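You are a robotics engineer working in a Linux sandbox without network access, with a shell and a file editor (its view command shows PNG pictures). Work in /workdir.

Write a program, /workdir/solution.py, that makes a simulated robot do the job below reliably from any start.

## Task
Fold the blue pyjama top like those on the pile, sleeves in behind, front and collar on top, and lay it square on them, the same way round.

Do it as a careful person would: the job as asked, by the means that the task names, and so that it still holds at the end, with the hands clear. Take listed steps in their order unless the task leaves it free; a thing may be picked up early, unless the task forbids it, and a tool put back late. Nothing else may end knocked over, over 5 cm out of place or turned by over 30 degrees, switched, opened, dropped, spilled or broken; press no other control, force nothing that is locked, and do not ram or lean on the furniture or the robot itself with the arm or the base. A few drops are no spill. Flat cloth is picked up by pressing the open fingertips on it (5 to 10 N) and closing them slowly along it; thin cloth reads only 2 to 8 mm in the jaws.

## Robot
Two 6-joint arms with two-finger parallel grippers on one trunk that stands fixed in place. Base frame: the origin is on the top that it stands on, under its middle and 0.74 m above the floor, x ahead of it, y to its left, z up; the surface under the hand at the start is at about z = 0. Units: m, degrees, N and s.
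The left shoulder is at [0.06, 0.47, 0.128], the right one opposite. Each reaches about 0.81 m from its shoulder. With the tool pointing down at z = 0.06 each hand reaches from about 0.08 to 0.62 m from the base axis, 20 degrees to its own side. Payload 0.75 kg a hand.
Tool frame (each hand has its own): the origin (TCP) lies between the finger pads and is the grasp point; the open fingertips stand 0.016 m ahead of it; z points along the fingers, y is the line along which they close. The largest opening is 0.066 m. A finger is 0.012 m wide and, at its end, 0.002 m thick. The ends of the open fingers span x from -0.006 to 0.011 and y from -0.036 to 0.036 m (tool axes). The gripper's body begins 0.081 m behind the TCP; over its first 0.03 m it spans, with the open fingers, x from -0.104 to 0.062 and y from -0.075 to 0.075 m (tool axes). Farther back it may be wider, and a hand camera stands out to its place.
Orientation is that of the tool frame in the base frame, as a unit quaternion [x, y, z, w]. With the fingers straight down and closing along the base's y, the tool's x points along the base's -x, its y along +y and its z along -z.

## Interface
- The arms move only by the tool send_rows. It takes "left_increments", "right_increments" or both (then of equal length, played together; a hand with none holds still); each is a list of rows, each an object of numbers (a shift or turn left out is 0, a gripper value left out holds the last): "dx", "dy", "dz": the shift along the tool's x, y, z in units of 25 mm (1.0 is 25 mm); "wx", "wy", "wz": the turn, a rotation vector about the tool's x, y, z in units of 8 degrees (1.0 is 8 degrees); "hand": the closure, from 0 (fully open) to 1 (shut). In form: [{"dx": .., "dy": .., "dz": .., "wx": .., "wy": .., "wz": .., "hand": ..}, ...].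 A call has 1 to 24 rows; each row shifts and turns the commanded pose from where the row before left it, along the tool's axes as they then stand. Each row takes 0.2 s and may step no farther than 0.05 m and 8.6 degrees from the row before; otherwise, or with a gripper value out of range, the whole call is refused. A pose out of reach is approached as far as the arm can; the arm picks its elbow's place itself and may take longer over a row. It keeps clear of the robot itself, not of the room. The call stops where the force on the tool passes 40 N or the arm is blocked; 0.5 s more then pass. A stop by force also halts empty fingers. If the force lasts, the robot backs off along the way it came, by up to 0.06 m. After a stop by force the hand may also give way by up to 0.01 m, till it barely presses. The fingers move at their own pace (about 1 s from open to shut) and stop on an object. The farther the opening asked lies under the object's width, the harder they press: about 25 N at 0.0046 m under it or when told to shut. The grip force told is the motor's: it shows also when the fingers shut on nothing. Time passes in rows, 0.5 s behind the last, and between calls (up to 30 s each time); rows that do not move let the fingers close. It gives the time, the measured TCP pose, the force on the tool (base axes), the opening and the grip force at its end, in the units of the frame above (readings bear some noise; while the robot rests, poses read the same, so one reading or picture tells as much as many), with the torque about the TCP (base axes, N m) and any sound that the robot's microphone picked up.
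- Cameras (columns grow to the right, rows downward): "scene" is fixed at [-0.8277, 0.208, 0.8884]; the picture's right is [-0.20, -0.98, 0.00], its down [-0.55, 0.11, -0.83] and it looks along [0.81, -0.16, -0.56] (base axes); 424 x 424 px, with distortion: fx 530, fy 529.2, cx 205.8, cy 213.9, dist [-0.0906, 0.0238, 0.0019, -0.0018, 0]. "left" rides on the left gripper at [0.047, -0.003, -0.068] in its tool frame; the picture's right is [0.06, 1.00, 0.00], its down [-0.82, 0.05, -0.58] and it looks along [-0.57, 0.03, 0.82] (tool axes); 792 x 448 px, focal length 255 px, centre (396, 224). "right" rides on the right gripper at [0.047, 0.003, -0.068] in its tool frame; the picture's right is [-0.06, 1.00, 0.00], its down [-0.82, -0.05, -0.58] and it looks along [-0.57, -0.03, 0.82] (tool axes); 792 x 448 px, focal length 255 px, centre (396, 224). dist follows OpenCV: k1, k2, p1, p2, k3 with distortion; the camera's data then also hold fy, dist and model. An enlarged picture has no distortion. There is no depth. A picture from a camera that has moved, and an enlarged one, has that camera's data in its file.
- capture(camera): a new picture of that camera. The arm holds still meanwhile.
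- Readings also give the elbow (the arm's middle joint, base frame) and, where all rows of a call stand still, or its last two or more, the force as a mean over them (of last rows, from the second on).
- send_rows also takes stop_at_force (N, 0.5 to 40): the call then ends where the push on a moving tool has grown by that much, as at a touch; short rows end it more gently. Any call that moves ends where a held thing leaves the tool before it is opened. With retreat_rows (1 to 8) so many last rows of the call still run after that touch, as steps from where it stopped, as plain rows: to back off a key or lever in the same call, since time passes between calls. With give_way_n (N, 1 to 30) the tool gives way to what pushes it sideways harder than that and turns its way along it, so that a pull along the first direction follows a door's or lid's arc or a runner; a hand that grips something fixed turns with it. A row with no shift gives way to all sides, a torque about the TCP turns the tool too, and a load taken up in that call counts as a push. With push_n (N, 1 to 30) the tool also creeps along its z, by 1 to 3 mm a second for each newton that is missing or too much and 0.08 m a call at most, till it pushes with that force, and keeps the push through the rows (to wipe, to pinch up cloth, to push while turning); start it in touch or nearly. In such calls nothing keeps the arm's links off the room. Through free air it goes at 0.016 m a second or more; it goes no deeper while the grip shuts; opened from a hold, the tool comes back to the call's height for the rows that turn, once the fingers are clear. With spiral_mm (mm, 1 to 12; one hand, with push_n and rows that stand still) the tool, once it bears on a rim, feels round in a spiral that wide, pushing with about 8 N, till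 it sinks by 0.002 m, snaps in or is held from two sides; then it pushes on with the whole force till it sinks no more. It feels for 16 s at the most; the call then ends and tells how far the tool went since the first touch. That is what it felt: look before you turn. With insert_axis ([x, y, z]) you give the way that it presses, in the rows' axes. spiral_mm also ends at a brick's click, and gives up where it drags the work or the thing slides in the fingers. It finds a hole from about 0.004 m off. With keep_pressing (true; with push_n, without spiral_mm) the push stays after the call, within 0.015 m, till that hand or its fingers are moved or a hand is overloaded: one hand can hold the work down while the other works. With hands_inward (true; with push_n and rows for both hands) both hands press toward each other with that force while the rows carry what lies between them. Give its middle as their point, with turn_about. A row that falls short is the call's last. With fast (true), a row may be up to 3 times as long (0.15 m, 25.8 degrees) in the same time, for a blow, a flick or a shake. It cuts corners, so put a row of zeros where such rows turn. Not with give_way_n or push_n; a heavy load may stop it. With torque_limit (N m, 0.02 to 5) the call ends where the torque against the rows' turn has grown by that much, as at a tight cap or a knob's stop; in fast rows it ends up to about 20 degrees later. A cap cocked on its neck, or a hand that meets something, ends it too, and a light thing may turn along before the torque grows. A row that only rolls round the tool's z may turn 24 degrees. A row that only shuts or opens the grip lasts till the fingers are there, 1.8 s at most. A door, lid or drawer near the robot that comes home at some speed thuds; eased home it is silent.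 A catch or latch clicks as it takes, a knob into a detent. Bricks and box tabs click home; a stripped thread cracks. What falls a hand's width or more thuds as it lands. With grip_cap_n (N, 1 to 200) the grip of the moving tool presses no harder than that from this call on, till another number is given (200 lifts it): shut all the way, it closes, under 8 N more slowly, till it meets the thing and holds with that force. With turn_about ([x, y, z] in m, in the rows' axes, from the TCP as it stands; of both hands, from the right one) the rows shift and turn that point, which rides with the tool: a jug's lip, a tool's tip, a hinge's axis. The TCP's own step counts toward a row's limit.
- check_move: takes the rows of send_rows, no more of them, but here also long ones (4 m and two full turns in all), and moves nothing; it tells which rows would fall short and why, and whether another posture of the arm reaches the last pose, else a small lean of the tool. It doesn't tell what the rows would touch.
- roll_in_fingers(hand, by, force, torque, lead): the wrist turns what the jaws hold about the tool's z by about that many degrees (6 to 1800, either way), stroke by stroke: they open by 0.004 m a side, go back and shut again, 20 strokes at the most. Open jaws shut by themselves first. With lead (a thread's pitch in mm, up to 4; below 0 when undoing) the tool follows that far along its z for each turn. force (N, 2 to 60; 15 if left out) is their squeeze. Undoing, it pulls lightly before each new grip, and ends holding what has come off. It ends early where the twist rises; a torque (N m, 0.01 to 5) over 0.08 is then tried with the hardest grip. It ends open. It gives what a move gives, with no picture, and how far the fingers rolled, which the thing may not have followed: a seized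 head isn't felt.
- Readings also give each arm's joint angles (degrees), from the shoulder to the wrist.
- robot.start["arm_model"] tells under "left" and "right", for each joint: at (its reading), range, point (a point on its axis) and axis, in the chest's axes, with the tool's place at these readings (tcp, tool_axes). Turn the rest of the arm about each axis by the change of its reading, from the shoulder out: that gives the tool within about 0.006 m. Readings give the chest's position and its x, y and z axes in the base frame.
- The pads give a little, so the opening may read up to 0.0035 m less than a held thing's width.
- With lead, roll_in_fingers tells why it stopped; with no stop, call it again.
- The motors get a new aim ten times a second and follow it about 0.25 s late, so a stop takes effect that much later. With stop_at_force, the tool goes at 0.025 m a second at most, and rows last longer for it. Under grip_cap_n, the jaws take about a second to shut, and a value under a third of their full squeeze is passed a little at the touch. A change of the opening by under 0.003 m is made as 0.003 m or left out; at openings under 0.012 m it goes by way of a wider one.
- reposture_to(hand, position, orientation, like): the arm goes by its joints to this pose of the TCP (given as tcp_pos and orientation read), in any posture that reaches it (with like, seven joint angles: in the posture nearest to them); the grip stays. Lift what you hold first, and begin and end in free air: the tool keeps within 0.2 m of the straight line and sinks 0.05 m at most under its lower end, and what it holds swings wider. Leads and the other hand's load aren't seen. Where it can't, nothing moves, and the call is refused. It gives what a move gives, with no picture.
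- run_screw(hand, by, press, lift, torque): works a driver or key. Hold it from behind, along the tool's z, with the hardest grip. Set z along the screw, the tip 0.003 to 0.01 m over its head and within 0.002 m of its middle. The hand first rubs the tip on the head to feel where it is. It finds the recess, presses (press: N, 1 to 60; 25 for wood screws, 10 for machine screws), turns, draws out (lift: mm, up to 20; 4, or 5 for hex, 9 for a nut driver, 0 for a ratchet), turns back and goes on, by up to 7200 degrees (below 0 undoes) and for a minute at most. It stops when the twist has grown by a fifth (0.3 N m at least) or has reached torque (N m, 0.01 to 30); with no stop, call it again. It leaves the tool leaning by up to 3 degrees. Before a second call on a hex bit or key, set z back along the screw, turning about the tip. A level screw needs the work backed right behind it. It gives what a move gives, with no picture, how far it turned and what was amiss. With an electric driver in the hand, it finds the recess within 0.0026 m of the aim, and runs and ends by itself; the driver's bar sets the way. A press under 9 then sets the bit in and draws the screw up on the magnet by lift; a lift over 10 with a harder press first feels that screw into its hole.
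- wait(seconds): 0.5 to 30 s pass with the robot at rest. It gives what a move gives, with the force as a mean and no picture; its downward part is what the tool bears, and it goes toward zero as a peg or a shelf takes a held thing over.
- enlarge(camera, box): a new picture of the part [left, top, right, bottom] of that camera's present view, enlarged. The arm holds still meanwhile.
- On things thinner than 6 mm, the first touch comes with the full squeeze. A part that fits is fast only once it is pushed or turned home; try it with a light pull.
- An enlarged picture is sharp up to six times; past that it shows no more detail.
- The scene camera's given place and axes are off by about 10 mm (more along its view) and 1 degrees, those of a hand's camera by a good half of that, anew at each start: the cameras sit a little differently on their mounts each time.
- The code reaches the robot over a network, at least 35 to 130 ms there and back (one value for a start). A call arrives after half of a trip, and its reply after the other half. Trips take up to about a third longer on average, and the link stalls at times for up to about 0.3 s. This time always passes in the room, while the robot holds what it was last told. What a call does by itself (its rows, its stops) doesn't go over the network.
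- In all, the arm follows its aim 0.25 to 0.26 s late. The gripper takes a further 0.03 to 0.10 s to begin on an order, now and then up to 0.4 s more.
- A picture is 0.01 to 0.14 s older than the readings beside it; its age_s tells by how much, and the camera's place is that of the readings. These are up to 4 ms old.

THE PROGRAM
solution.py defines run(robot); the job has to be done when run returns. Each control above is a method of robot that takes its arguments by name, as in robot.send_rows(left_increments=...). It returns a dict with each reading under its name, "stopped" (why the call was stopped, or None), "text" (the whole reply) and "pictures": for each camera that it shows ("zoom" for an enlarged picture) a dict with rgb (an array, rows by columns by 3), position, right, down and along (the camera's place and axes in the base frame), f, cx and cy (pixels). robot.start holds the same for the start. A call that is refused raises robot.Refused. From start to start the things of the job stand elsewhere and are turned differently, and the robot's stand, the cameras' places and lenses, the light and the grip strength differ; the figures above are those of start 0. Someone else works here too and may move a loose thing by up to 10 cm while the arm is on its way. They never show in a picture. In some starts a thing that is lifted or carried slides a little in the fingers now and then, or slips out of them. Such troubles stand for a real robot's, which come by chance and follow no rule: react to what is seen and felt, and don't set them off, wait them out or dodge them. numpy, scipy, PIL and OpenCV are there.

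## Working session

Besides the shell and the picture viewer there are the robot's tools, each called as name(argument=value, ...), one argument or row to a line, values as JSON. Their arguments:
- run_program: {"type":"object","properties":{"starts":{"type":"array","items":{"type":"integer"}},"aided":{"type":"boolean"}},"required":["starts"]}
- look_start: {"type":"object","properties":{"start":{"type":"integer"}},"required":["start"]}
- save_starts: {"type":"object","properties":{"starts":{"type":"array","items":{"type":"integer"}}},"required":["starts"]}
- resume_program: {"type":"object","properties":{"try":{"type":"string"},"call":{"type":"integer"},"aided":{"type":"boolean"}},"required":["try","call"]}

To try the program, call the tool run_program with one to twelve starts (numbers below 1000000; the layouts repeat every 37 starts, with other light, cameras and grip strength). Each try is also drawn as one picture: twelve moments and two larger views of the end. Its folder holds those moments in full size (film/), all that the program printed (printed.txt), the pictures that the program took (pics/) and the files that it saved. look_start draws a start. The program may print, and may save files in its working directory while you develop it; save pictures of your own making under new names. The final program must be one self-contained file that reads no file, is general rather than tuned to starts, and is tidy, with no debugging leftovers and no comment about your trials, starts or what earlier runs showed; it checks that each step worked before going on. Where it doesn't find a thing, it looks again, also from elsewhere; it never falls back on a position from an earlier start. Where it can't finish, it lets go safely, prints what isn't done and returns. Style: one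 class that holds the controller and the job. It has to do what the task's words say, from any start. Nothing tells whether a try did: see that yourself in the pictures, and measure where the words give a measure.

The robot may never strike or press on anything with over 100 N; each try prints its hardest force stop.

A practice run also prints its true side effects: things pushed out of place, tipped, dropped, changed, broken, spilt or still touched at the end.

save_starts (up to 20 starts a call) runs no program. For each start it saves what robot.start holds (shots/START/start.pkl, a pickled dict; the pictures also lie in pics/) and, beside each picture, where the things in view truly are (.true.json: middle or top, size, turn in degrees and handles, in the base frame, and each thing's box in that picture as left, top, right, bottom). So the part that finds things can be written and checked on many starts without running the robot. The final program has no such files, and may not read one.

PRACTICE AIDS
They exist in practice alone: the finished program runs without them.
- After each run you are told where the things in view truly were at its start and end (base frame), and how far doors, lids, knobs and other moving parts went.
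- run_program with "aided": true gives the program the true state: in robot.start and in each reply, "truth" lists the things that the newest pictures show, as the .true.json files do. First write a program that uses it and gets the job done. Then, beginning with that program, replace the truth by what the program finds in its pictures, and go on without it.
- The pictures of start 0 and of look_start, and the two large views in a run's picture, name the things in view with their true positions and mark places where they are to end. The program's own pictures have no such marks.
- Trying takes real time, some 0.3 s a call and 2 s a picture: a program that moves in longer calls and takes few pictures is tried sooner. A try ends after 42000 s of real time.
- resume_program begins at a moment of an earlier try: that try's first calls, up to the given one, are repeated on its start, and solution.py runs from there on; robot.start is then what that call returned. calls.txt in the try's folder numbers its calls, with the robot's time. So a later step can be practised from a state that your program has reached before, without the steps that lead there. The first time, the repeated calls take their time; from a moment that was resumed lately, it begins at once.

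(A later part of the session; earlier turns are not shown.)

```bash
cd /workdir && cat src/c1_push.py src/c2_spread.py
```

```text
    # -------------------------------------------------------- sliding the pile

    def viewpoint(self, hand, radius):
        """Poses from which a hand looks steeply down on the pile, with the other one out of its way."""
        place = at(self.pile, PILE_TOP)
        q = self.poses_that_show(hand, place, radius)
        if not len(q):
            return {hand: self.home(hand)}
        p, axes = forward(hand, q)
        slant = np.linalg.norm((p + axes @ self.seat[hand][0] - place)[:, :2], axis=1) / p[:, 2]
        best = np.argmin(slant + np.abs(q - inverse(hand, *self.aim(hand))).max(1) / 400)
        return {hand: (p[best], axes[best]), OTHER[hand]: self.aside(OTHER[hand])}

    def locate_pile(self, hand):
        """See where the pile now stands by its outline, from more than one side if need be."""
        for viewer, radius in ((hand, 0.14), (hand, 0.18), (OTHER[hand], 0.16)):
            self.settle_at(self.viewpoint(viewer, radius))
            rgb, shown = self.from_above(self.look(viewer), 0.045 if self.cloth.any() else 0.07)
            inside = pink_mask(np.moveaxis(rgb, -1, 0)) | green_mask(rgb) | (blue_mask(rgb) & ~self.cloth.any())
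            found = fit_square(solid(inside & shown), shown & ~grown(self.cloth, 5), self.pile)
            if found is not None:
                self.pile = found
                return
        raise GiveUp("the pile is not in sight")

    def push_styles(self, tips):
        """For fingertip poses (x, y, heading), a bit for each of the PUSH_STYLES in which a hand can stand there."""
        corner, size, shape = np.array([-0.12, -0.7, 0.0]), np.array([0.02, 0.02, 15.0]), (33, 71, 24)
        if self.push_table is None:
            grid = np.moveaxis(np.indices(shape), 0, -1) * size + corner
            self.push_table = np.zeros(shape, np.uint8)
            for bit, (hand, style) in enumerate(PUSH_STYLES):
                fit = [reaches(hand, *pushing_pose(grid, style, z), 0.018) for z in (PUSH_LEVEL, 0.11)]
                self.push_table[fit[0] & fit[1]] |= 1 << bit
            self.push_table[[0, -1]] = self.push_table[:, [0, -1]] = 0
        x, y, turn = np.moveaxis(np.rint((tips - corner) / size).astype(int), -1, 0)
        return self.push_table[x.clip(0, shape[0] - 1), y.clip(0, shape[1] - 1), turn % shape[2]]

    def pile_room(self):
        """A function that tells how much room piles have from everything else and from the table's edge."""
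        taken = self.cloth | (np.linalg.norm(MAP, axis=2) < POST_FOOT[0]) | (np.abs(MAP[..., 0] - 0.24) > 0.31)
        for hand in SIDES:
            taken |= np.linalg.norm(MAP - SHOULDER[hand][:2], axis=2) < ARM_BASE[0] - 0.01
        distance = CELL * (ndimage.distance_transform_edt(~taken) - ndimage.distance_transform_edt(taken))
        rim = np.array([(a, b) for a in np.linspace(-1, 1, 5) for b in np.linspace(-1, 1, 5) if 1 in (abs(a), abs(b))])

        def room(piles):
            points = piles[..., None, :2] + HALF * rim @ rot(2, -piles[..., 2])[..., :2, :2]
            return np.minimum(on_map(distance, points).min(-1), self.edge - 0.07 - piles[..., 0])
        return room

    def plan_push(self, goal):
        """The first of the fewest pushes that take the pile to the goal: its side, curve, length and styles."""
        room = self.pile_room()
        margin = min(0.022, room(self.pile) - 0.003, room(goal) - 0.003)
        off_cloth = ~grown(self.cloth, 22)
        side, curve, length = np.meshgrid(np.arange(4), PUSH_CURVES, np.arange(0, 0.25, 0.015), indexing="ij")
        piles, firsts, seen, best = self.pile[None], None, set(), (pose_miss(self.pile, goal) - 0.01, None)
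        for depth in range(7):
            ends, tips = pushed(piles[:, None, None, None], side, curve, length)
            tips[..., 0, :2] -= 0.035 * direction(tips[..., 0, 2])
            styles = self.push_styles(tips) * on_map(off_cloth, tips) * (room(ends) > margin)
            styles = np.bitwise_and.accumulate(styles, axis=-1) * (length > 0)
            found = np.nonzero(styles)
            ends = ends[found]
            if not len(ends):
                break
            if firsts is None:
                firsts = np.c_[side[found[1:]], curve[found[1:]], length[found[1:]], styles[found]]
            else:
                firsts = firsts[found[0]]
            miss = pose_miss(ends, goal) + 0.004 * depth
            if miss.min() < best[0]:
                best = (miss.min(), firsts[miss.argmin()])
            if best[0] < 0.016 + 0.004 * depth:
                break
            order = np.argsort(miss)
            cells = np.rint(at(ends[order], wrap(ends[order, 2] - goal[2])) / [0.02, 0.02, 8]) @ [1e6, 1e3, 1]
            fresh = [index for index in np.sort(np.unique(cells, return_index=True)[1]) if cells[index] not in seen]
            seen.update(cells[fresh[:600]])
            piles, firsts = ends[order[fresh[:600]]], firsts[order[fresh[:600]]]
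        return best[1]

    def push(self, side, curve, length, styles):
        """Slide the pile along an arc with the tips of the open fingers. Gives the hand that did it."""
        ends, tips = pushed(self.pile, side, curve, np.linspace(0, length, 2 + int(length / 0.02)))
        before, after = (at(tip[:2] - back * direction(tip[2]), tip[2])
                         for tip, back in ((tips[0], 0.035), (tips[-1], 0.02)))
        way = np.vstack([before, before, tips, after, after])
        levels = np.r_[0.11, np.full(len(way) - 2, PUSH_LEVEL), 0.11]
        offers = []
        for bit, (hand, style) in enumerate(PUSH_STYLES):
            if int(styles) >> bit & 1:
                p, axes = pushing_pose(way, style, levels)
                reach = np.linalg.norm(p - SHOULDER[hand], axis=1).max()
                offers.append((10 * (~reaches(hand, p, axes, 0.008)).sum() + reach + 0.08 * (bit // 2), hand, p, axes))
        _, hand, p, axes = min(offers, key=lambda offer: offer[0])
        poses = [{hand: self.nearest(hand, *pose)} for pose in zip(p, axes)]
        self.travel({**poses[0], OTHER[hand]: self.aside(OTHER[hand])}, 0.0)
        self.move(poses[1], step=0.03)
        self.move(*poses[2:-1], step=0.02)
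        self.move(poses[-1])
        self.pile = ends[-1]
        return hand

    def slide_pile(self, goal, near_enough):
        """Push the pile to a pose, looking at it after every push. Tells whether it got there."""
        for _ in range(12):
            plan = self.plan_push(goal) if pose_miss(self.pile, goal) > near_enough else None
            if plan is None:
                break
            self.locate_pile(self.push(*plan))
        return pose_miss(self.pile, goal) < 1.6 * near_enough

    def stand(self):
        """Where the pile stands while the top is folded: in both hands' reach, its collar toward the middle."""
        return np.array([min(0.26, self.edge - 0.12), 0.205 * self.side, 90.0 + 90.0 * self.side])

    def stage_pile(self):
        """Slide the pile to its stand, unless it is there or the top is in the way. Tells whether it moved."""
        if pose_miss(self.pile, self.stand()) < 0.035 or self.pile_room()(self.stand()) < -0.01:
            return False
        if self.pile_room()(self.stand()) < 0.03 and self.cloth.sum() * CELL ** 2 < 0.05:
            return False
        self.slide_pile(self.stand(), 0.022)
        if len(self.sights) < 2:
            self.calibrate()
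        return True

    # ------------------------------------------------------- spreading the top

    def find_top(self):
        """Look for the blue top all over the table, then at it from right above."""
        for y in (-0.1, 0.1, -0.25):
            if self.cloth.sum() * CELL ** 2 < 0.008:
                self.survey(np.array([0.3, y * self.side]))
        if self.cloth.sum() * CELL ** 2 < 0.008:
            raise GiveUp("the blue top is not in sight")
        self.survey(MAP[self.cloth].mean(0).clip([0.2, -0.2], [0.3, 0.2]))

    def take_cuffs(self):
        """Pinch the cloth at its two farthest ends, keeping off the pile and the table's edge."""
        from_pile = np.abs((MAP - self.pile[:2]) @ rot(2, self.pile[2])[:2, :2]).max(-1) - HALF
        free = self.cloth & (from_pile > 0.015) & (MAP[..., 0] < self.edge - 0.015)
        if free.sum() * CELL ** 2 < 0.004:
            raise GiveUp("the blue top cannot be picked up where it lies")
        spots = dict(zip(SIDES, farthest_spots(free)))
        inward = {hand: unit(spots[OTHER[hand]] - spots[hand]) for hand in SIDES}
        poses = {hand: self.fingertip_pose(hand, at(spots[hand], 0.0), heading(inward[hand]), 20, 40) for hand in SIDES}
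        return self.pinch(poses, (0.066, 0.066), {hand: 0.018 * inward[hand] for hand in SIDES})

    def clothesline(self, x, y, z, half, lean=15):
        return {hand: self.facing(hand, [x, y + SIGN[hand] * half, z], lean) for hand in SIDES}

    def stretch(self, y):
        """Lift the cloth and draw it out between the hands, unless it pulls at them. Tells if both still hold it."""
        self.move(self.lifted(SIDES, 0.06), self.clothesline(0.3, y, 0.25, 0.15, 30), step=0.045)
        for half in (0.21, 0.25, 0.285, 0.315, HALF_SPAN):
            if not self.holding():
                return False
            self.move(self.clothesline(0.32, y, min(0.42, half + 0.12), half, 40), step=0.045)
            if sum(SIGN[hand] * (self.aim(hand)[0] - self.pose(hand)[0])[1] for hand in SIDES) > 0.024:
                return False
        return self.holding()

    def spread(self, toward):
        """Hang the top by its cuffs and lay it down doubled over, its collar toward +x or -x."""
        y, hem = -0.115 * self.side, min(0.19, self.edge - 0.27) if toward < 0 else min(0.48, self.edge - 0.02)
        way = [self.clothesline(max(hem - toward * on, 0.125), y, z, HALF_SPAN) for on, z in SPREAD_WAY]
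        way.append(self.clothesline(hem - toward * 0.22, y - 0.035 * self.side, 0.09, 0.235))
        if self.take_cuffs() and self.stretch(y) and self.move(way[0]):
            self.move(*way[1:], step=0.035)
        self.let_go()

    def see_top(self, toward):
        mosaic = self.survey(np.array([0.3, -0.115 * self.side]))
        return measure_top(self.cloth, mosaic, np.array([toward, 0.0]))

    def align(self, top):
        """Draw the yoke over the body by both sides of its collar, till that lies at the hem."""
        along, shift = top["axes"][:, 0], top["length"] - top["star"] - COLLAR
        yaw, tilt, roll = (a.ravel() for a in np.meshgrid([-10, 0, 10], np.arange(-40, 41, 5.0), [0, 180]))
        offers, nudges = {}, {}
        for out in (top["axes"][:, 1], -top["axes"][:, 1]):
            hand = SIDES[int(out[1] < 0)]
            spot = top["origin"] + (top["star"] + NECK_PINCH[0]) * along + NECK_PINCH[1] * out
            p, axes = touching(spot, tool(heading(-out) + yaw, tilt, roll))
            offers[hand] = (p, axes, tilt ** 2 + yaw ** 2 + 0.05 * inverse(hand, p, axes)[:, 5] ** 2)
            nudges[hand] = 0.004 * out - 0.006 * along
        if self.pinch(self.pair(offers), NECK_OPENINGS, nudges, NECK_FORCE):
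            poses = {hand: self.aim(hand) for hand in SIDES}
            self.move(*[{hand: self.nearest(hand, at(p[:2] + on * along + [0, 0.003 * SIGN[hand]], z), axes)
                         for hand, (p, axes) in poses.items()} for on, z in ((0, 0.07), (shift, 0.066), (shift, 0.024))],
                      step=0.025)
        self.release(0.03)

    def lay_out(self):
        """Spread the top and even it up, looking at it after every step. Gives its measures."""
        for toward in -self.side * np.array([1, 1, -1, 1]):
            self.find_top()
            self.spread(toward)
            top = self.see_top(toward)
            if self.stage_pile():
                top = self.see_top(toward)
            for _ in range(3):
                if top and top["length"] - top["star"] - COLLAR > 0.018:
                    self.align(top)
                    top = self.see_top(toward)
            if top:
                return top
        raise GiveUp("the blue top does not come to lie flat")

    def let_go(self):
        """Open the hands and lift them clear; what they hold up in the air is first lowered beside the pile."""
        if any(self.gap(hand) < 0.02 and self.aim(hand)[0][2] > 0.15 for hand in SIDES):
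            half = max(abs(self.aim("left")[0][1] - self.aim("right")[0][1]) / 2, 0.1)
            self.move(self.clothesline(0.27, -0.12 * self.side, self.aim("left")[0][2].clip(0.3, 0.45), min(half, 0.2)),
                      self.clothesline(0.27, -0.14 * self.side, 0.12, min(half, 0.2)))
        self.release(0.066)
```

```bash
cd /workdir && cat src/c3_fold.py src/dev.py; cat src/e15.py
```

```text
    # --------------------------------------------------- folding onto the pile

    def spot_pile(self):
        """See exactly where the pile stands, by its print."""
        for hand in sorted(SIDES, key=lambda hand: -SIGN[hand] * self.side):
            self.settle_at(self.viewpoint(hand, 0.12))
            sight = self.sight_pile(hand)[1]
            if sight:
                seen = [on_plane(sight, pixel, STARS[star, 2])[:2] for pixel, star in zip(sight["pixels"], sight["stars"])]
                yaw, shift = fit_rigid(STARS[sight["stars"], :2], np.array(seen))
                self.pile = np.r_[shift, yaw]
                return
        self.locate_pile(hand)

    def fold_onto_pile(self, top):
        """Pinch the top along one side fold, hang it over the pile and lay it down in pleats. Tells if it held."""
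        toward, sign = top["axes"][:, 0], np.sign(top["axes"][1, 1] * self.side)
        inner, outer = SIDES[self.side > 0], SIDES[self.side < 0]
        ends = {inner: min(top["star"] + SIDE_PINCH[0], top["length"] - 0.02), outer: FOLD_MARGIN}
        span, off_middle = ends[inner] - ends[outer], (ends[inner] + ends[outer] - top["length"]) / 2
        start, behind = heading(toward), 180 * (toward[0] < 0)
        lying, goal = top["origin"] + top["length"] / 2 * toward, start + wrap(self.pile[2] + 90 - start)
        yaw, lean = (a.ravel() for a in np.meshgrid(np.arange(-30, 31, 5.0), np.arange(-45, 46, 2.5)))
        last = grips = self.pair({hand: (*touching(top["origin"] + top["axes"] @ [ends[hand], sign * SIDE_PINCH[1]],
                                                   tool(start + behind + yaw, lean)), lean ** 2 + 4 * yaw ** 2)
                                  for hand in SIDES})
        stages = [[(lying + share * ([0.29, 0.0] - lying), start + share * (goal - start), across, 0, z, share * HANG[0][3], 0)
                   for share, across, z in RISE]]
        stages += [[(self.pile[:2], goal, across, on, PILE_TOP + z, tilt, skew) for across, on, z, tilt, skew in stage]
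                   for stage in [HANG] + PLEATS]
        for stage in stages:
            for index, (middle, angle, across, on, z, tilt, skew) in enumerate(stage):
                ahead, out = direction(angle), sign * direction(angle + 90)
                centre = at(middle + (on + off_middle) * ahead + across * out, z)
                half = at(np.sqrt(span ** 2 - tilt ** 2 - skew ** 2) * ahead - skew * out, -tilt) / 2
                last = stage[index] = self.carrying({inner: centre + half, outer: centre - half}, angle + behind, last)
        nudges = {hand: 0.004 * way * toward - 0.004 * sign * top["axes"][:, 1] for hand, way in ((inner, 0), (outer, 1))}
        if not (self.pinch(grips, LINE_OPENINGS, nudges, least=ALL_LAYERS) and self.move(*stages[0], step=0.04)
                and self.holding()):
            self.let_go()
            return False
        self.move(*stages[1], step=0.02)
        self.lay(stages[2:])
        self.hold_still(SIDES, [0.6, 0.6])
        swept = {hand: (self.aim(hand)[0] + at(SWEEP * out, 0.0), self.aim(hand)[1]) for hand in SIDES}
        self.move(*[{hand: self.nearest(hand, p - back * axes[:, 2], axes) for hand, (p, axes) in swept.items()}
                    for back in (0.0, 0.04)], step=0.02)
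        self.move(self.lifted(SIDES, 0.08))
        return True

    def lay(self, pleats):
        self.state = self.robot.wait(seconds=1.0)
        self.move(*sum(pleats, []), step=0.022)

    def outline(self):
        """The cells that the blue top covers on the pile, in the pile's axes."""
        hand = SIDES[self.side < 0]
        self.settle_at({hand: self.overhead(hand, at(self.pile, 0.07), 0.42), OTHER[hand]: self.aside(OTHER[hand])})
        rgb, shown = self.from_above(self.look(hand), 0.062)
        return (MAP[largest_blob(solid(blue_mask(rgb) & shown))] - self.pile[:2]) @ rot(2, self.pile[2])[:2, :2]

    def tuck(self, side, place, reach, edge):
        """Push what peeks out at a place on one side of the folded top back in under its edge."""
        axes = rot(2, self.pile[2] + 90 * side)[:2, :2]
        way = [at(self.pile[:2] + axes @ [out, place], z) for out, z in (
            (reach + 0.02, 0.13), (reach + 0.02, 0.04), (min(reach, HALF + 0.005), 0.047), (edge - TUCK_DEPTH, 0.055),
            (edge + 0.025, 0.06), (edge + 0.025, 0.13))]
        hand = SIDES[self.side < 0]
        lean = self.fingertip_pose(hand, way[1], heading(-axes[:, 0]), TUCK_LEAN, 20)[1]
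        poses = [{hand: self.nearest(hand, *touching(point[:2], lean, point[2]))} for point in way]
        self.travel(poses[0], closure_for(0.016))
        self.move(poses[1], step=0.03)
        self.move(*poses[2:-1], step=0.015)
        self.move(poses[-1], grip=0.0)

    def neaten(self):
        """Tuck in whatever peeks out of the folded top. Tells whether it lies square on the pile."""
        for attempt in range(5):
            cells = self.outline()
            offers = []
            for side in range(4):
                places, reach, edge = side_profile(cells, side)
                inside = np.clip(edge, HALF - 0.008, HALF + 0.008)
                offers.append((reach.max() - inside, side, places[reach > reach.max() - 0.003].mean(), reach.max(), inside, edge))
            excess, *spot, _ = max(offers)
            if excess < 0.01 or excess > 0.08 or attempt == 4:
                break
            self.tuck(*spot)
        return excess < 0.015 and all(abs(offer[-1] - HALF) < 0.025 for offer in offers)

    # ----------------------------------------------------------------- the job

    def fold(self):
        """Fold the top onto the pile. Tells whether it lies there neatly."""
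        self.calibrate()
        self.side = 1 if self.pile[1] > 0 else -1
        self.edge = far_edge(self.survey(np.array([0.3, -0.08 * self.side])))
        self.locate_pile(SIDES[self.side < 0])
        self.stage_pile()
        for _ in range(3):
            top = self.lay_out()
            self.spot_pile()
            if self.fold_onto_pile(top):
                self.cloth[:] = False
                return self.neaten()
        raise GiveUp("the blue top keeps slipping from the fingers")

    def put_pile_back(self):
        """Slide the pile back to where it stood. Tells whether it is there."""
        return self.slide_pile(self.pile_home, 0.022)


import time, pickle, traceback
np.set_printoptions(precision=3, suppress=True, linewidth=220)
_print = print
LOG = None
def print(*a, **k):
    global LOG
    if __name__ == "sol":
        return _print(*a, **k)
    LOG = LOG or open("log.txt", "w")
    _print(*a, **k, file=LOG); LOG.flush()
KNOWN = ("t:", "left_", "right_", "chest", "left joints", "right joints")
class Spy:
    def __init__(s, robot):
        s.r = robot; s.start = robot.start; s.Refused = robot.Refused; s.n = 0; s.T = {}; s.t0 = time.time(); s.t = 0; s.note(robot.start)
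    def note(s, out):
        for t in out.get("truth") or []: s.T[t["name"].replace("folded ", "").split()[0]] = t
    def __getattr__(s, name):
        def call(**kw):
            out = getattr(s.r, name)(**kw); s.n += 1
            s.t = out.get("t", s.t); s.note(out)
            extra = [l for l in out["text"].split("\n") if not l.startswith(KNOWN) and l != "taken" and not l.startswith("stops so far")]
            if extra and name not in ("check_move", "enlarge"): print(f"   #{s.n} {name} {[k for k in kw if 'incr' not in k]}:", " | ".join(extra)[:400])
            return out
        return call
class DevFolder(Folder):
    tag = "top"
    def __init__(s, robot):
        s.resumed = robot.start["t"] > 1
        if not s.resumed:
            return super().__init__(Spy(robot))
        import glob
        s.robot, s.state, s.push_table = Spy(robot), robot.start, None
        f = sorted(glob.glob(f"/workdir/runs/*_start{s.number()}/k*_{robot.start['t']:.1f}.pkl"))[-1]; print("resumed", f)
        k = pickle.load(open(f, "rb")); s.__dict__.update(k); s.robot.n = k["n"]; s.robot.T = {**k.get("T", {}), **s.robot.T}; s.state = k.get("state") or s.state
        s.brightest = {h: v.astype("f4") / 100 for h, v in s.brightest.items()}; s.mosaic = s.mosaic.astype("f4") / 180
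    def blue(s): return s.robot.T.get("blue")
    def true_pile(s, name="pink"):
        t = s.robot.T.get(name); return np.r_[t["centre"][:2], t["yaw"]] if t else np.zeros(3)
    def show(s, tag):
        print(f"[{tag}] #{s.robot.n} t={s.robot.t} wall={time.time()-s.robot.t0:.0f}", *[f"| {h[0]} {s.pose(h)[0]} e{((s.pose(h)[0]-s.aim(h)[0])*1000).round()} F{s.state[h+'_force']} g{s.gap(h)*1000:.1f}" for h in SIDES])
    def tell(s):
        b = s.blue()
        if b: print("      truth", b["own_corners"], b["neck"], b["top_z"], b["corners"])
    def scene(s, tag, c=(0.3, 0, 0.1), rad=0.45):
        p = s.robot.start["pictures"]["scene"]
        v = np.array(c) - p["position"]; z = v @ p["along"]
        u, w = p["cx"] + p["f"] * (v @ p["right"]) / z, p["cy"] + p["f"] * (v @ p["down"]) / z; r = min(p["f"] * rad / z, 212)
        u, w = np.clip([u, w], r, 424 - r)
        im = s.robot.enlarge(camera="scene", box=[int(b) for b in (u - r, w - r, u + r, w + r)])["pictures"]["zoom"]["rgb"]
        s.save(tag, im); s.show(tag); s.tell()
    def number(s):
        import os
        return int(os.getcwd().split("start")[-1]) if "start" in os.getcwd() else s.fake_number
    def draw(s, tag, mosaic, marks=(), mask=None):
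        im = np.ascontiguousarray(np.clip(mosaic * 220, 0, 255).astype(np.uint8))
        cv2.imwrite(f"m{s.robot.n:03d}_{tag}.png", np.clip(mosaic * 180, 0, 255).astype(np.uint8)[..., ::-1])
        if mask is not None: cv2.drawContours(im, cv2.findContours(mask.astype("u1"), 0, 1)[0], -1, (255, 140, 0), 1)
        b = s.blue(); pt = lambda p: tuple(int(round(c)) for c in to_cell(np.array(p)))
        for k, p in enumerate(b["own_corners"] + [b["neck"]] if b else []): cv2.circle(im, pt(p), 2, (255, 0, 0) if k < 2 else (255, 255, 0), -1)
        for p in marks: cv2.circle(im, pt(p), 3, (0, 255, 0), 1)
        im[::50, ::50] = 0
        s.save(tag, im.transpose(1, 0, 2)[::-1, ::-1][30:390, 50:650])
    def survey(s, centre):
        m = super().survey(np.array(centre[:2], float)); s.draw(s.tag, m, mask=s.cloth); s.show(s.tag); s.tell(); s.mosaic = m; s.keep(); return m
    def calibrate(s):
        m = super().calibrate(); s.show("cal"); print("misses", m.round(2), "pile", s.pile, "true", s.true_pile()); return m
    def push(s, *plan):
        h = super().push(*plan); print("push", np.array(plan), h, "expect", s.pile); return h
    def locate_pile(s, hand):
        super().locate_pile(hand); print(f"   t={s.robot.t} seen", s.pile, "pink", s.true_pile(), "green", s.true_pile("green"))
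    def play(s, paths, grip=None, **options):
        P = {h: [np.array(a) for a in zip(s.aim(h), *paths.get(h, []))] for h in SIDES}
        sep = separation(P["left"], P["right"]).min(); cl = min(clearance(h, *P[h]).min() for h in paths)
        if not (sep > 0.008 and cl > 0.002): print(f"   !! #{s.robot.n + 1} separation {sep:.3f} clearance {cl:.3f}")
        return super().play(paths, grip, **options)
    def keep(s):
        k = {a: b for a, b in s.__dict__.items() if a not in ("robot", "push_table", "resumed")}
        k.update(brightest={h: (s.brightest[h] * 100).clip(0, 255).astype("u1") for h in SIDES}, mosaic=(s.mosaic * 180).clip(0, 255).astype("u1"), n=s.robot.n, T=s.robot.T, state={a: b for a, b in s.state.items() if a != "pictures"})
        pickle.dump(k, open(f"k{s.robot.n:03d}_{s.robot.t:.1f}.pkl", "wb"))
    def save(s, tag, im):
        cv2.imwrite(f"s{s.robot.n:03d}_{tag}.jpg", np.ascontiguousarray(im[..., ::-1]))
def run(robot):
    f = DevFolder(robot)
    try:
        experiment(f)
    except Exception:
        print(traceback.format_exc()); _print(traceback.format_exc()[-300:])
def _stretch(s, y):
    r = Folder.stretch(s, y); s.show(f"stretch {r}"); s.tell(); return r
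def _pinch(s, *a, **k):
    r = Folder.pinch(s, *a, **k); s.show(f"pinch {r}"); return r
def _press(s, hands, closure, force):
    Folder.press(s, hands, closure, force); print(f"      press #{s.robot.n}", round((1 - closure[0]) * 66), {h: round(s.gap(h) * 1000, 1) for h in hands})
def _inpile(s, pts):
    p = s.true_pile(); return ((np.array(pts)[:, :2] - p[:2]) @ rot(2, p[2])[:2, :2] * 1000).round().astype(int).tolist()
def _both(s, tag):
    s.save(tag, np.hstack([s.look(h)["rgb"][:400, 146:646] for h in SIDES])); s.show(tag); b = s.blue()
    print("      in pile: hands", s.inpile([s.pose(h)[0] for h in SIDES]), "cuffs/shoulders/neck", s.inpile(b["own_corners"] + [b["neck"]]), "z", [round(1000 * c[2]) for c in b["own_corners"] + [b["neck"]]])
def _lay(s, pleats):
    s.state = s.robot.wait(seconds=1.0); s.scene("hang", at(s.pile, 0.3), 0.38); s.both("z0")
    for k, part in enumerate(pleats):
        s.move(*part, step=0.022); s.both(f"z{k + 1}")
def _zoom(s, h, rad=0.15):
    v = s.look(h); px = project(v, at(s.pile[:2] + rad * 1.1 * direction(np.arange(0, 360, 30)), 0.06))[0]
    return s.look(h, s.box_around(px, 0))
def _finish(s, sides=True):
    h = SIDES[s.side < 0]
    s.settle_at({h: s.overhead(h, at(s.pile, 0.07), 0.42), OTHER[h]: s.aside(OTHER[h])}); v = s.zoom(h); ims = [s.rectified(v)]; views = [v]
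    for h in (h, OTHER[h]) if sides else ():
        place = at(s.pile, 0.06); q = s.poses_that_show(h, place, 0.13)
        if not len(q): continue
        p, axes = forward(h, q); d = p + axes @ s.seat[h][0] - place; k = np.argmin(d[:, 2] / np.linalg.norm(d[:, :2], axis=1) + 0.5 * np.abs(axes[:, 2, 1]))
        s.settle_at({h: (p[k], axes[k]), OTHER[h]: s.aside(OTHER[h])}); v = s.zoom(h); views.append(v)
        im = (v["rgb"].astype("f4") / v["white"] * 220).clip(0, 255).astype("u1"); H, W = im.shape[:2]
        ims.append(cv2.resize(im[:, W // 7:-W // 7], (430, 340), interpolation=cv2.INTER_AREA))
    s.travel({h: s.aside(h) for h in SIDES}); s.save("end", np.hstack(ims)); pickle.dump((views, s.pile, s.true_pile(), s.blue()), open(f"v{s.robot.n:03d}.pkl", "wb"))
    b = s.blue()
    if b: print("RESULT corners", s.inpile(b["corners"]), "own", s.inpile(b["own_corners"] + [b["neck"]]), "centre", s.inpile([b["centre"]]), b["centre"][2], "top", b["top_z"], "open", b["lies_open"], "pile", s.true_pile(), s.true_pile("green"))
def _rectified(s, v, z=0.07):
    p = s.true_pile(); g = np.stack(np.meshgrid(np.arange(-170, 170), -np.arange(-170, 170)), -1) * 0.001
    px = project(v, at(g @ rot(2, p[2])[:2, :2].T + s.pile[:2], z))[0].astype("f4")
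    im = np.ascontiguousarray((cv2.remap(cv2.GaussianBlur(v["rgb"].astype("f4"), (0, 0), 0.7) / v["white"], px, None, cv2.INTER_LINEAR) * 220).clip(0, 255).astype("u1"))
    cv2.rectangle(im, (68, 68), (272, 272), (255, 0, 0), 1); return im
def _carrying(s, points, along, before):
    try: r = Folder.carrying(s, points, along, before)
    except GiveUp: print("!! carry", points, along); raise
    if __name__ == "sol": print("      carry", *[f"{h[0]} {points[h]} tilt {np.degrees(np.arccos(-r[h][1][2, 2])):.0f} q {inverse(h, *r[h]).round()}" for h in SIDES])
    return r
for _n in "stretch pinch press inpile both lay zoom finish rectified carrying".split(): setattr(DevFolder, _n, globals()["_" + _n])
def good_top(top): return bool(top) and 0.17 < top["length"] < 0.28 and top["waves"].max() < 0.015
def aligned(top): return good_top(top) and abs(top["length"] - top["star"] - COLLAR) < 0.02 and 0.185 < top["length"] < 0.22
def tell_top(top): print("TOP", {k: np.round(v, 3).tolist() if k != "shoulders" else np.round(list(v.values()), 3).tolist() for k, v in top.items()} if top else None)
def prepare(f):
    """Up to the aligned top and the staged pile."""
    if not f.resumed:
        f.calibrate(); f.side = 1 if f.pile[1] > 0 else -1
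        f.tag = "heap"; m = f.survey([0.3, -0.08 * f.side]); f.edge = far_edge(m); print("edge", f.edge)
    y, toward = -0.115 * f.side, -f.side
    stand = np.array([min(0.26, f.edge - 0.12), 0.205 * f.side, 90 + 90 * f.side])
    if not f.resumed:
        f.locate_pile(SIDES[f.side < 0]); f.pile_home = f.pile.copy()
        if f.pile_room()(stand) > 0.03:
            print("OUT", f.slide_pile(stand, 0.022), f.true_pile()); f.survey([0.3, y])
    top = measure_top(f.cloth, f.mosaic, np.array([toward, 0.0])) if f.resumed else None
    for k in range(2):
        if good_top(top): break
        print("spread", f.spread(y, toward)); f.tag = "L"; top = f.see_top(y, toward); tell_top(top)
    for k in range(2):
        if aligned(top) or not good_top(top): break
        print("align", f.align(top)); f.tag = "A"; top = f.see_top(y, toward); tell_top(top)
    if not aligned(top): return None
    if pose_miss(f.pile, stand) > 0.035:
        print("OUT late", f.slide_pile(stand, 0.022), f.true_pile()); top = f.see_top(y, toward); tell_top(top)
    f.spot_pile(); print("pile", f.pile, f.true_pile())
    return top
def experiment(f):
    rec = []; orig = f.follow
    def follow(hands):
        for h in hands:
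            if isinstance(hands, dict) and f._rows.get(h):
                rec.append((h, f.robot.t, np.array([inverse(h, *p) for p in f._rows[h]]), inverse(h, *f.read_pose(h)), f.state[h + "_joint angles"], f._fast)); f._rows[h] = f._rows[h][-1:]
        return orig(hands)
    f.follow = follow; f._rows = {h: [f.command[h]] for h in SIDES}; row = f.row; f._fast = False
    def row2(h, pose, c): f._rows[h].append(pose); return row(h, pose, c)
    f.row = row2
    rnd = np.random.default_rng(f.number()); waits = []
    f.travel({h: f.home(h) for h in SIDES}, 0.0)
    for k in range(40):
        goal = {}
        for h in SIDES:
            while True:
                p = rnd.uniform([0.15, 0.12, 0.17], [0.44, 0.45, 0.58]) * [1, SIGN[h], 1]
                if k % 4: p = np.clip(f.aim(h)[0] + rnd.uniform(-1, 1, 3) * [0.12, 0.12, 0.12], [0.15, 0.12 if h == "left" else -0.45, 0.17], [0.44, 0.45 if h == "left" else -0.12, 0.58])
                try: goal[h] = f.nearest(h, p, tool(rnd.uniform(-15, 15), rnd.uniform(-10, 10))); break
                except GiveUp: pass
        paths = f.route([goal], f.straight, 0.025, 7.5)
        if not f.is_free(paths): continue
        f.play(paths)
        if k % 3 == 0:
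            f.state = f.robot.wait(seconds=1.0); waits.append([(inverse(h, *f.read_pose(h)) - rec[-2 + i][3]) for i, h in enumerate(SIDES)])
    pickle.dump((rec, waits), open("track.pkl", "wb"))
```

```bash
cd /workdir && cat tools/t12.py tools/fake.py tools/t11.py tools/pk.py; cat src/e14.py; ls tools shots | head -100
```

```text
"""Dry run of spread, align and fold for reach. env V verbose, VAR variant index"""
import sys,os,time; sys.path.insert(0,'/workdir/tools')
from fake import *; from tr import truth
import cv2; from sol import *
os.makedirs('/tmp/w',exist_ok=True); os.chdir('/tmp/w'); rnd=np.random.default_rng(int(os.environ.get('SEED',1)))
if os.environ.get('VAR'): sol.__dict__.update(sol.VARS[int(os.environ['VAR'])])
for k in [int(a) for a in sys.argv[1:]] or range(37):
    r=Fake(k); f=sol.DevFolder(r); L=[]; sol.print=lambda *a,**k:L.append(' '.join(map(str,a))); T=truth(k); f.scene=f.both=lambda *a:None
    f.side=1 if T['pink']['centre'][1]>0 else -1; f.edge=min(.56,{5:.37,33:.362,22:.42,4:.416}.get(k,.5)) if f.side>0 else .56
    f.pile=np.array([min(0.26,f.edge-0.12),0.205*f.side,90+90*f.side])+rnd.uniform(-1,1,3)*[.02,.02,10]
    m=np.zeros(sol.MAP_SHAPE,'u1'); c=np.array(T['blue']['own_corners'])[:2,:2]; cv2.line(m,*[tuple(to_cell(p).astype(int).tolist()) for p in c],1,5); f.cloth=m>0
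    f.travel({h:f.home(h) for h in sol.SIDES}); y=-.115*f.side; toward=-f.side*(-1 if os.environ.get('FLIP') else 1); stage='spread'; t0=time.time()
    try:
        f.spread(y,toward); x=(0.205 if toward>0 else min(.43,f.edge-.025)); stage='align'
        a=(0 if toward>0 else 180)+rnd.uniform(-5,5); top=dict(origin=np.array([x+rnd.uniform(-.02,.02),y-f.side*rnd.uniform(.02,.07)]),axes=rot(2,a)[:2,:2],length=.232,star=.06,shoulders={1:.122,-1:.122})
        f.travel({h:f.home(h) for h in sol.SIDES}); f.align(top); stage='fold'
        top['origin']=top['origin']+.032*top['axes'][:,0]; top["length"]=.2; top["star"]=.088; top['shoulders']={1:.138,-1:.138}
        f.travel({h:f.home(h) for h in sol.SIDES}); f.fold_onto_pile(top); stage='look'; h=SIDES[f.side<0]; o=f.overhead(h,at(f.pile,.07),.42); stage='ok'
    except sol.GiveUp as e: stage+=repr(e)
    if os.environ.get("V"): print(*L,sep="\n"); print(o,o[0]+o[1]@f.seat[h][0])
    print(k,f.side,stage,f.pile,top['origin'],'t',round(r.st['t']),'cpu',round(time.time()-t0),[l for l in L if '!!' in l][:3],sorted(r.warn)[:1])
"""Kinematics-only stand-in, to catch reach errors and typos before a real try."""
import sys, pickle, json, glob, os, importlib, numpy as np
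sys.path.insert(0, '/workdir/tools')
import sol
from scipy.spatial.transform import Rotation
class Fake:
    class Refused(Exception): pass
    def __init__(s, k):
        s.start = pickle.load(open(f'/workdir/shots/{k}/start.pkl', 'rb')); T = {}
        for f in glob.glob(f'/workdir/shots/{k}/pics/*.true.json'):
            for t in json.load(open(f))['things']: T[t['name']] = t
        s.start['truth'] = list(T.values()); s.st = dict(s.start); s.st['text'] = ''; s.st['stopped'] = None; s.st['t'] = 0
        s.p = {h: (np.array(s.st[h + '_tcp_pos']), Rotation.from_quat(s.st[h + '_orientation']).as_matrix()) for h in sol.SIDES}; s.warn = set()
    def send_rows(s, fast=False, **kw):
        n = max(len(kw.get(h + '_increments', [])) for h in sol.SIDES); assert 0 < n <= 24
        for i in range(n):
            for h in sol.SIDES:
                if h + '_increments' not in kw: continue
                r = kw[h + '_increments'][i]; p, R = s.p[h]
                d = np.array([r['dx'], r['dy'], r['dz']]) * .025; w = np.array([r['wx'], r['wy'], r['wz']]) * 8
                assert np.linalg.norm(d) <= .05 * (3 if fast else 1) and np.linalg.norm(w) <= 8.6 * (3 if fast else 1), (h, d, w)
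                s.p[h] = (p + R @ d, R @ Rotation.from_rotvec(w, degrees=True).as_matrix())
                q = sol.inverse(h, *s.p[h])
                if np.isnan(q).any() or (q < sol.JOINT_MIN - 8).any() or (q > sol.JOINT_MAX + 5).any(): s.warn.add(f'{h} limit t={s.st["t"]:.0f} {s.p[h][0].round(2)} {None if q is None else q.round()}')
                if 'hand' in r: s.st[h + '_finger_gap'] = max(0.004, .066 * (1 - r['hand']))
        s.st['t'] += .2 * n + .6
        for h in sol.SIDES:
            s.st[h + '_tcp_pos'] = s.p[h][0]; s.st[h + '_orientation'] = Rotation.from_matrix(s.p[h][1]).as_quat()
        return dict(s.st)
    def wait(s, seconds): s.st['t'] += seconds; return dict(s.st)
    def capture(s, camera): return dict(s.st, pictures=s.start['pictures'])
    def enlarge(s, camera, box): return dict(s.st, pictures=dict(zoom=s.start['pictures'][camera]))
import sys,os,time; sys.path.insert(0,'/workdir/tools')
from fake import *; from tr import truth
import cv2
os.makedirs('/tmp/w',exist_ok=True); os.chdir('/tmp/w')
table=None; rnd=np.random.default_rng(1)
for k in [int(a) for a in sys.argv[1:]] or range(37):
    r=Fake(k); f=sol.DevFolder(r); L=[]; sol.print=lambda *a,**k:L.append(' '.join(map(str,a))); f.fake_number=k; f.push_table=table; T=truth(k)
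    f.pile=np.r_[T['pink']['centre'][:2],T['pink']['yaw']]; f.side=1 if f.pile[1]>0 else -1; home=f.pile.copy()
    f.edge=min(.56,max(.37,f.pile[0]+.17)) if f.side>0 else .56
    m=np.zeros(sol.MAP_SHAPE,'u1'); cv2.fillConvexPoly(m,cv2.convexHull(sol.to_cell(np.array(T['blue']['corners']+T['blue']['own_corners'])).astype('i4')),1); f.cloth=sol.grown(m,8)
    f.travel({h:f.home(h) for h in sol.SIDES})
    def loc(h): f.pile=f.pile+rnd.normal(0,1,3)*[.007,.007,3]
    f.locate_pile=loc
    stand=np.array([min(0.26,f.edge-0.12),0.205*f.side,90+90*f.side]); t0=time.time()
    if f.pile_room()(stand)<0.025: f.cloth=np.roll(f.cloth,-f.side*100,0); blocked=True
    else: blocked=False
    try:
        a=f.slide_pile(stand,.022); n1=sum('push' in l for l in L); f.cloth[:]=False; b=f.slide_pile(home,.022); n2=sum('push' in l for l in L)-n1
        print(k,'blocked'*blocked,a,n1,b,n2,'t',round(r.st['t']),'cpu',round(time.time()-t0),[l for l in L if '!!' in l][:2],sorted(r.warn)[:1])
    except sol.GiveUp as e: print(k,repr(e),L[-2:])
    table=f.push_table
"""pk.py RUN tags height out starts... : tag or tag#k (k-th) or tag* (all)."""
import sys,glob; sys.path.insert(0,'/workdir/tools')
from mont import mont
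import cv2
def pick(run,s,tags,crop=(90,510,30,330)):
    out=[]
    for t in tags:
        every=t.endswith('*'); t,_,k=t.rstrip('*').partition('#')
        fs=sorted(glob.glob(f'/workdir/runs/{run}_start{s}/s*_{t}.jpg'))
        for f in (fs if every else fs[int(k or 0):][:1]):
            im=cv2.imread(f)
            if im.shape[1]==600: im=im[crop[2]:crop[3], crop[0]:crop[1]].copy()
            k=im.shape[0]/360
            cv2.putText(im,f"{s} {f.split('/')[-1][1:-4]}",(3,int(18*k)),0,0.6*k,(0,0,255),1+int(k>1.5))
            out.append((f,im))
    return [im for f,im in sorted(out,key=lambda a:a[0])]
def sheet(ims,out,h,W=1900):
    rows=[[]]; w=0
    for im in ims:
        if im is None: rows.append([]); w=0; continue
        iw=im.shape[1]*h/im.shape[0]
        if w+iw>W: rows.append([]); w=0
        rows[-1].append(im); w+=iw
    mont(rows,f'/workdir/v/{out}.png',h)
if __name__=="__main__":
    run,tags,h,out=sys.argv[1],sys.argv[2].split(','),int(sys.argv[3]),sys.argv[4]
    sheet(sum([pick(run,s,tags)+([None] if len(tags)>2 else []) for s in sys.argv[5:]],[]),out,h)
def tilted(stages, k): return [[(a, o + (0.4 * k if z > 0.35 else 0), z, k * np.clip((z - 0.2) / 0.25, 0, 1)) for a, o, z, t in st] for st in stages]
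G = PLEATS[:2] + [[(-0.09, 0, 0.18, 0), (-0.02, 0, 0.125, 0)], [(0.05, 0, 0.07, 0), (0.1, 0, 0.04, 0)]]
T = PLEATS[:2] + [[(-0.085, 0, 0.195, 0), (-0.01, 0, 0.165, 0)], [(0.06, 0, 0.11, 0), (0.095, 0, 0.06, 0), (0.105, 0, 0.04, 0)]]
VARS = [dict(), dict(PLEATS=G, SWEEP=0.025), dict(PLEATS=T, SWEEP=0.025), dict(PLEATS=tilted(PLEATS, -0.025), HANG=tilted([HANG], -0.025)[0], LINE_ENDS=(0.018, 0.085))]
STARTS = [149, 151, 155, 159, 162, 158, 163, 164, 152, 171, 173, 179]
PLAN = {n: VARS[k % 4] for k, n in enumerate(STARTS)}
def experiment(f):
    V = PLAN.get(f.number(), {}); globals().update({k: v for k, v in V.items() if k.isupper()}); print(V)
    top = prepare(f)
    if top: print("fold", f.fold_onto_pile(top)); f.finish()
    if top and f.number() % 2:
        f.cloth[:] = False; print("BACK", f.slide_pile(f.pile_home, 0.022)); f.finish(False)
shots:
0
1
10
11
12
13
14
15
159
16
17
173
18
19
2
20
21
22
23
24
25
26
27
28
29
3
30
31
32
33
34
35
36
4
5
500
501
502
503
504
505
506
507
508
509
510
511
512
513
514
515
516
517
518
519
520
521
522
523
524
525
526
527
528
529
530
531
532
533
534
535
536
537
538
539
6
7
8
9

tools:
cal.py
cal2.py
cal3.py
cal4.py
caldata.pkl
devlib.py
dl.py
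e1.py
e2.py
e3.py
fake.py
fitbody.py
kin.py
mont.py
pk.py
replay.py
sol.py
t11.py
```

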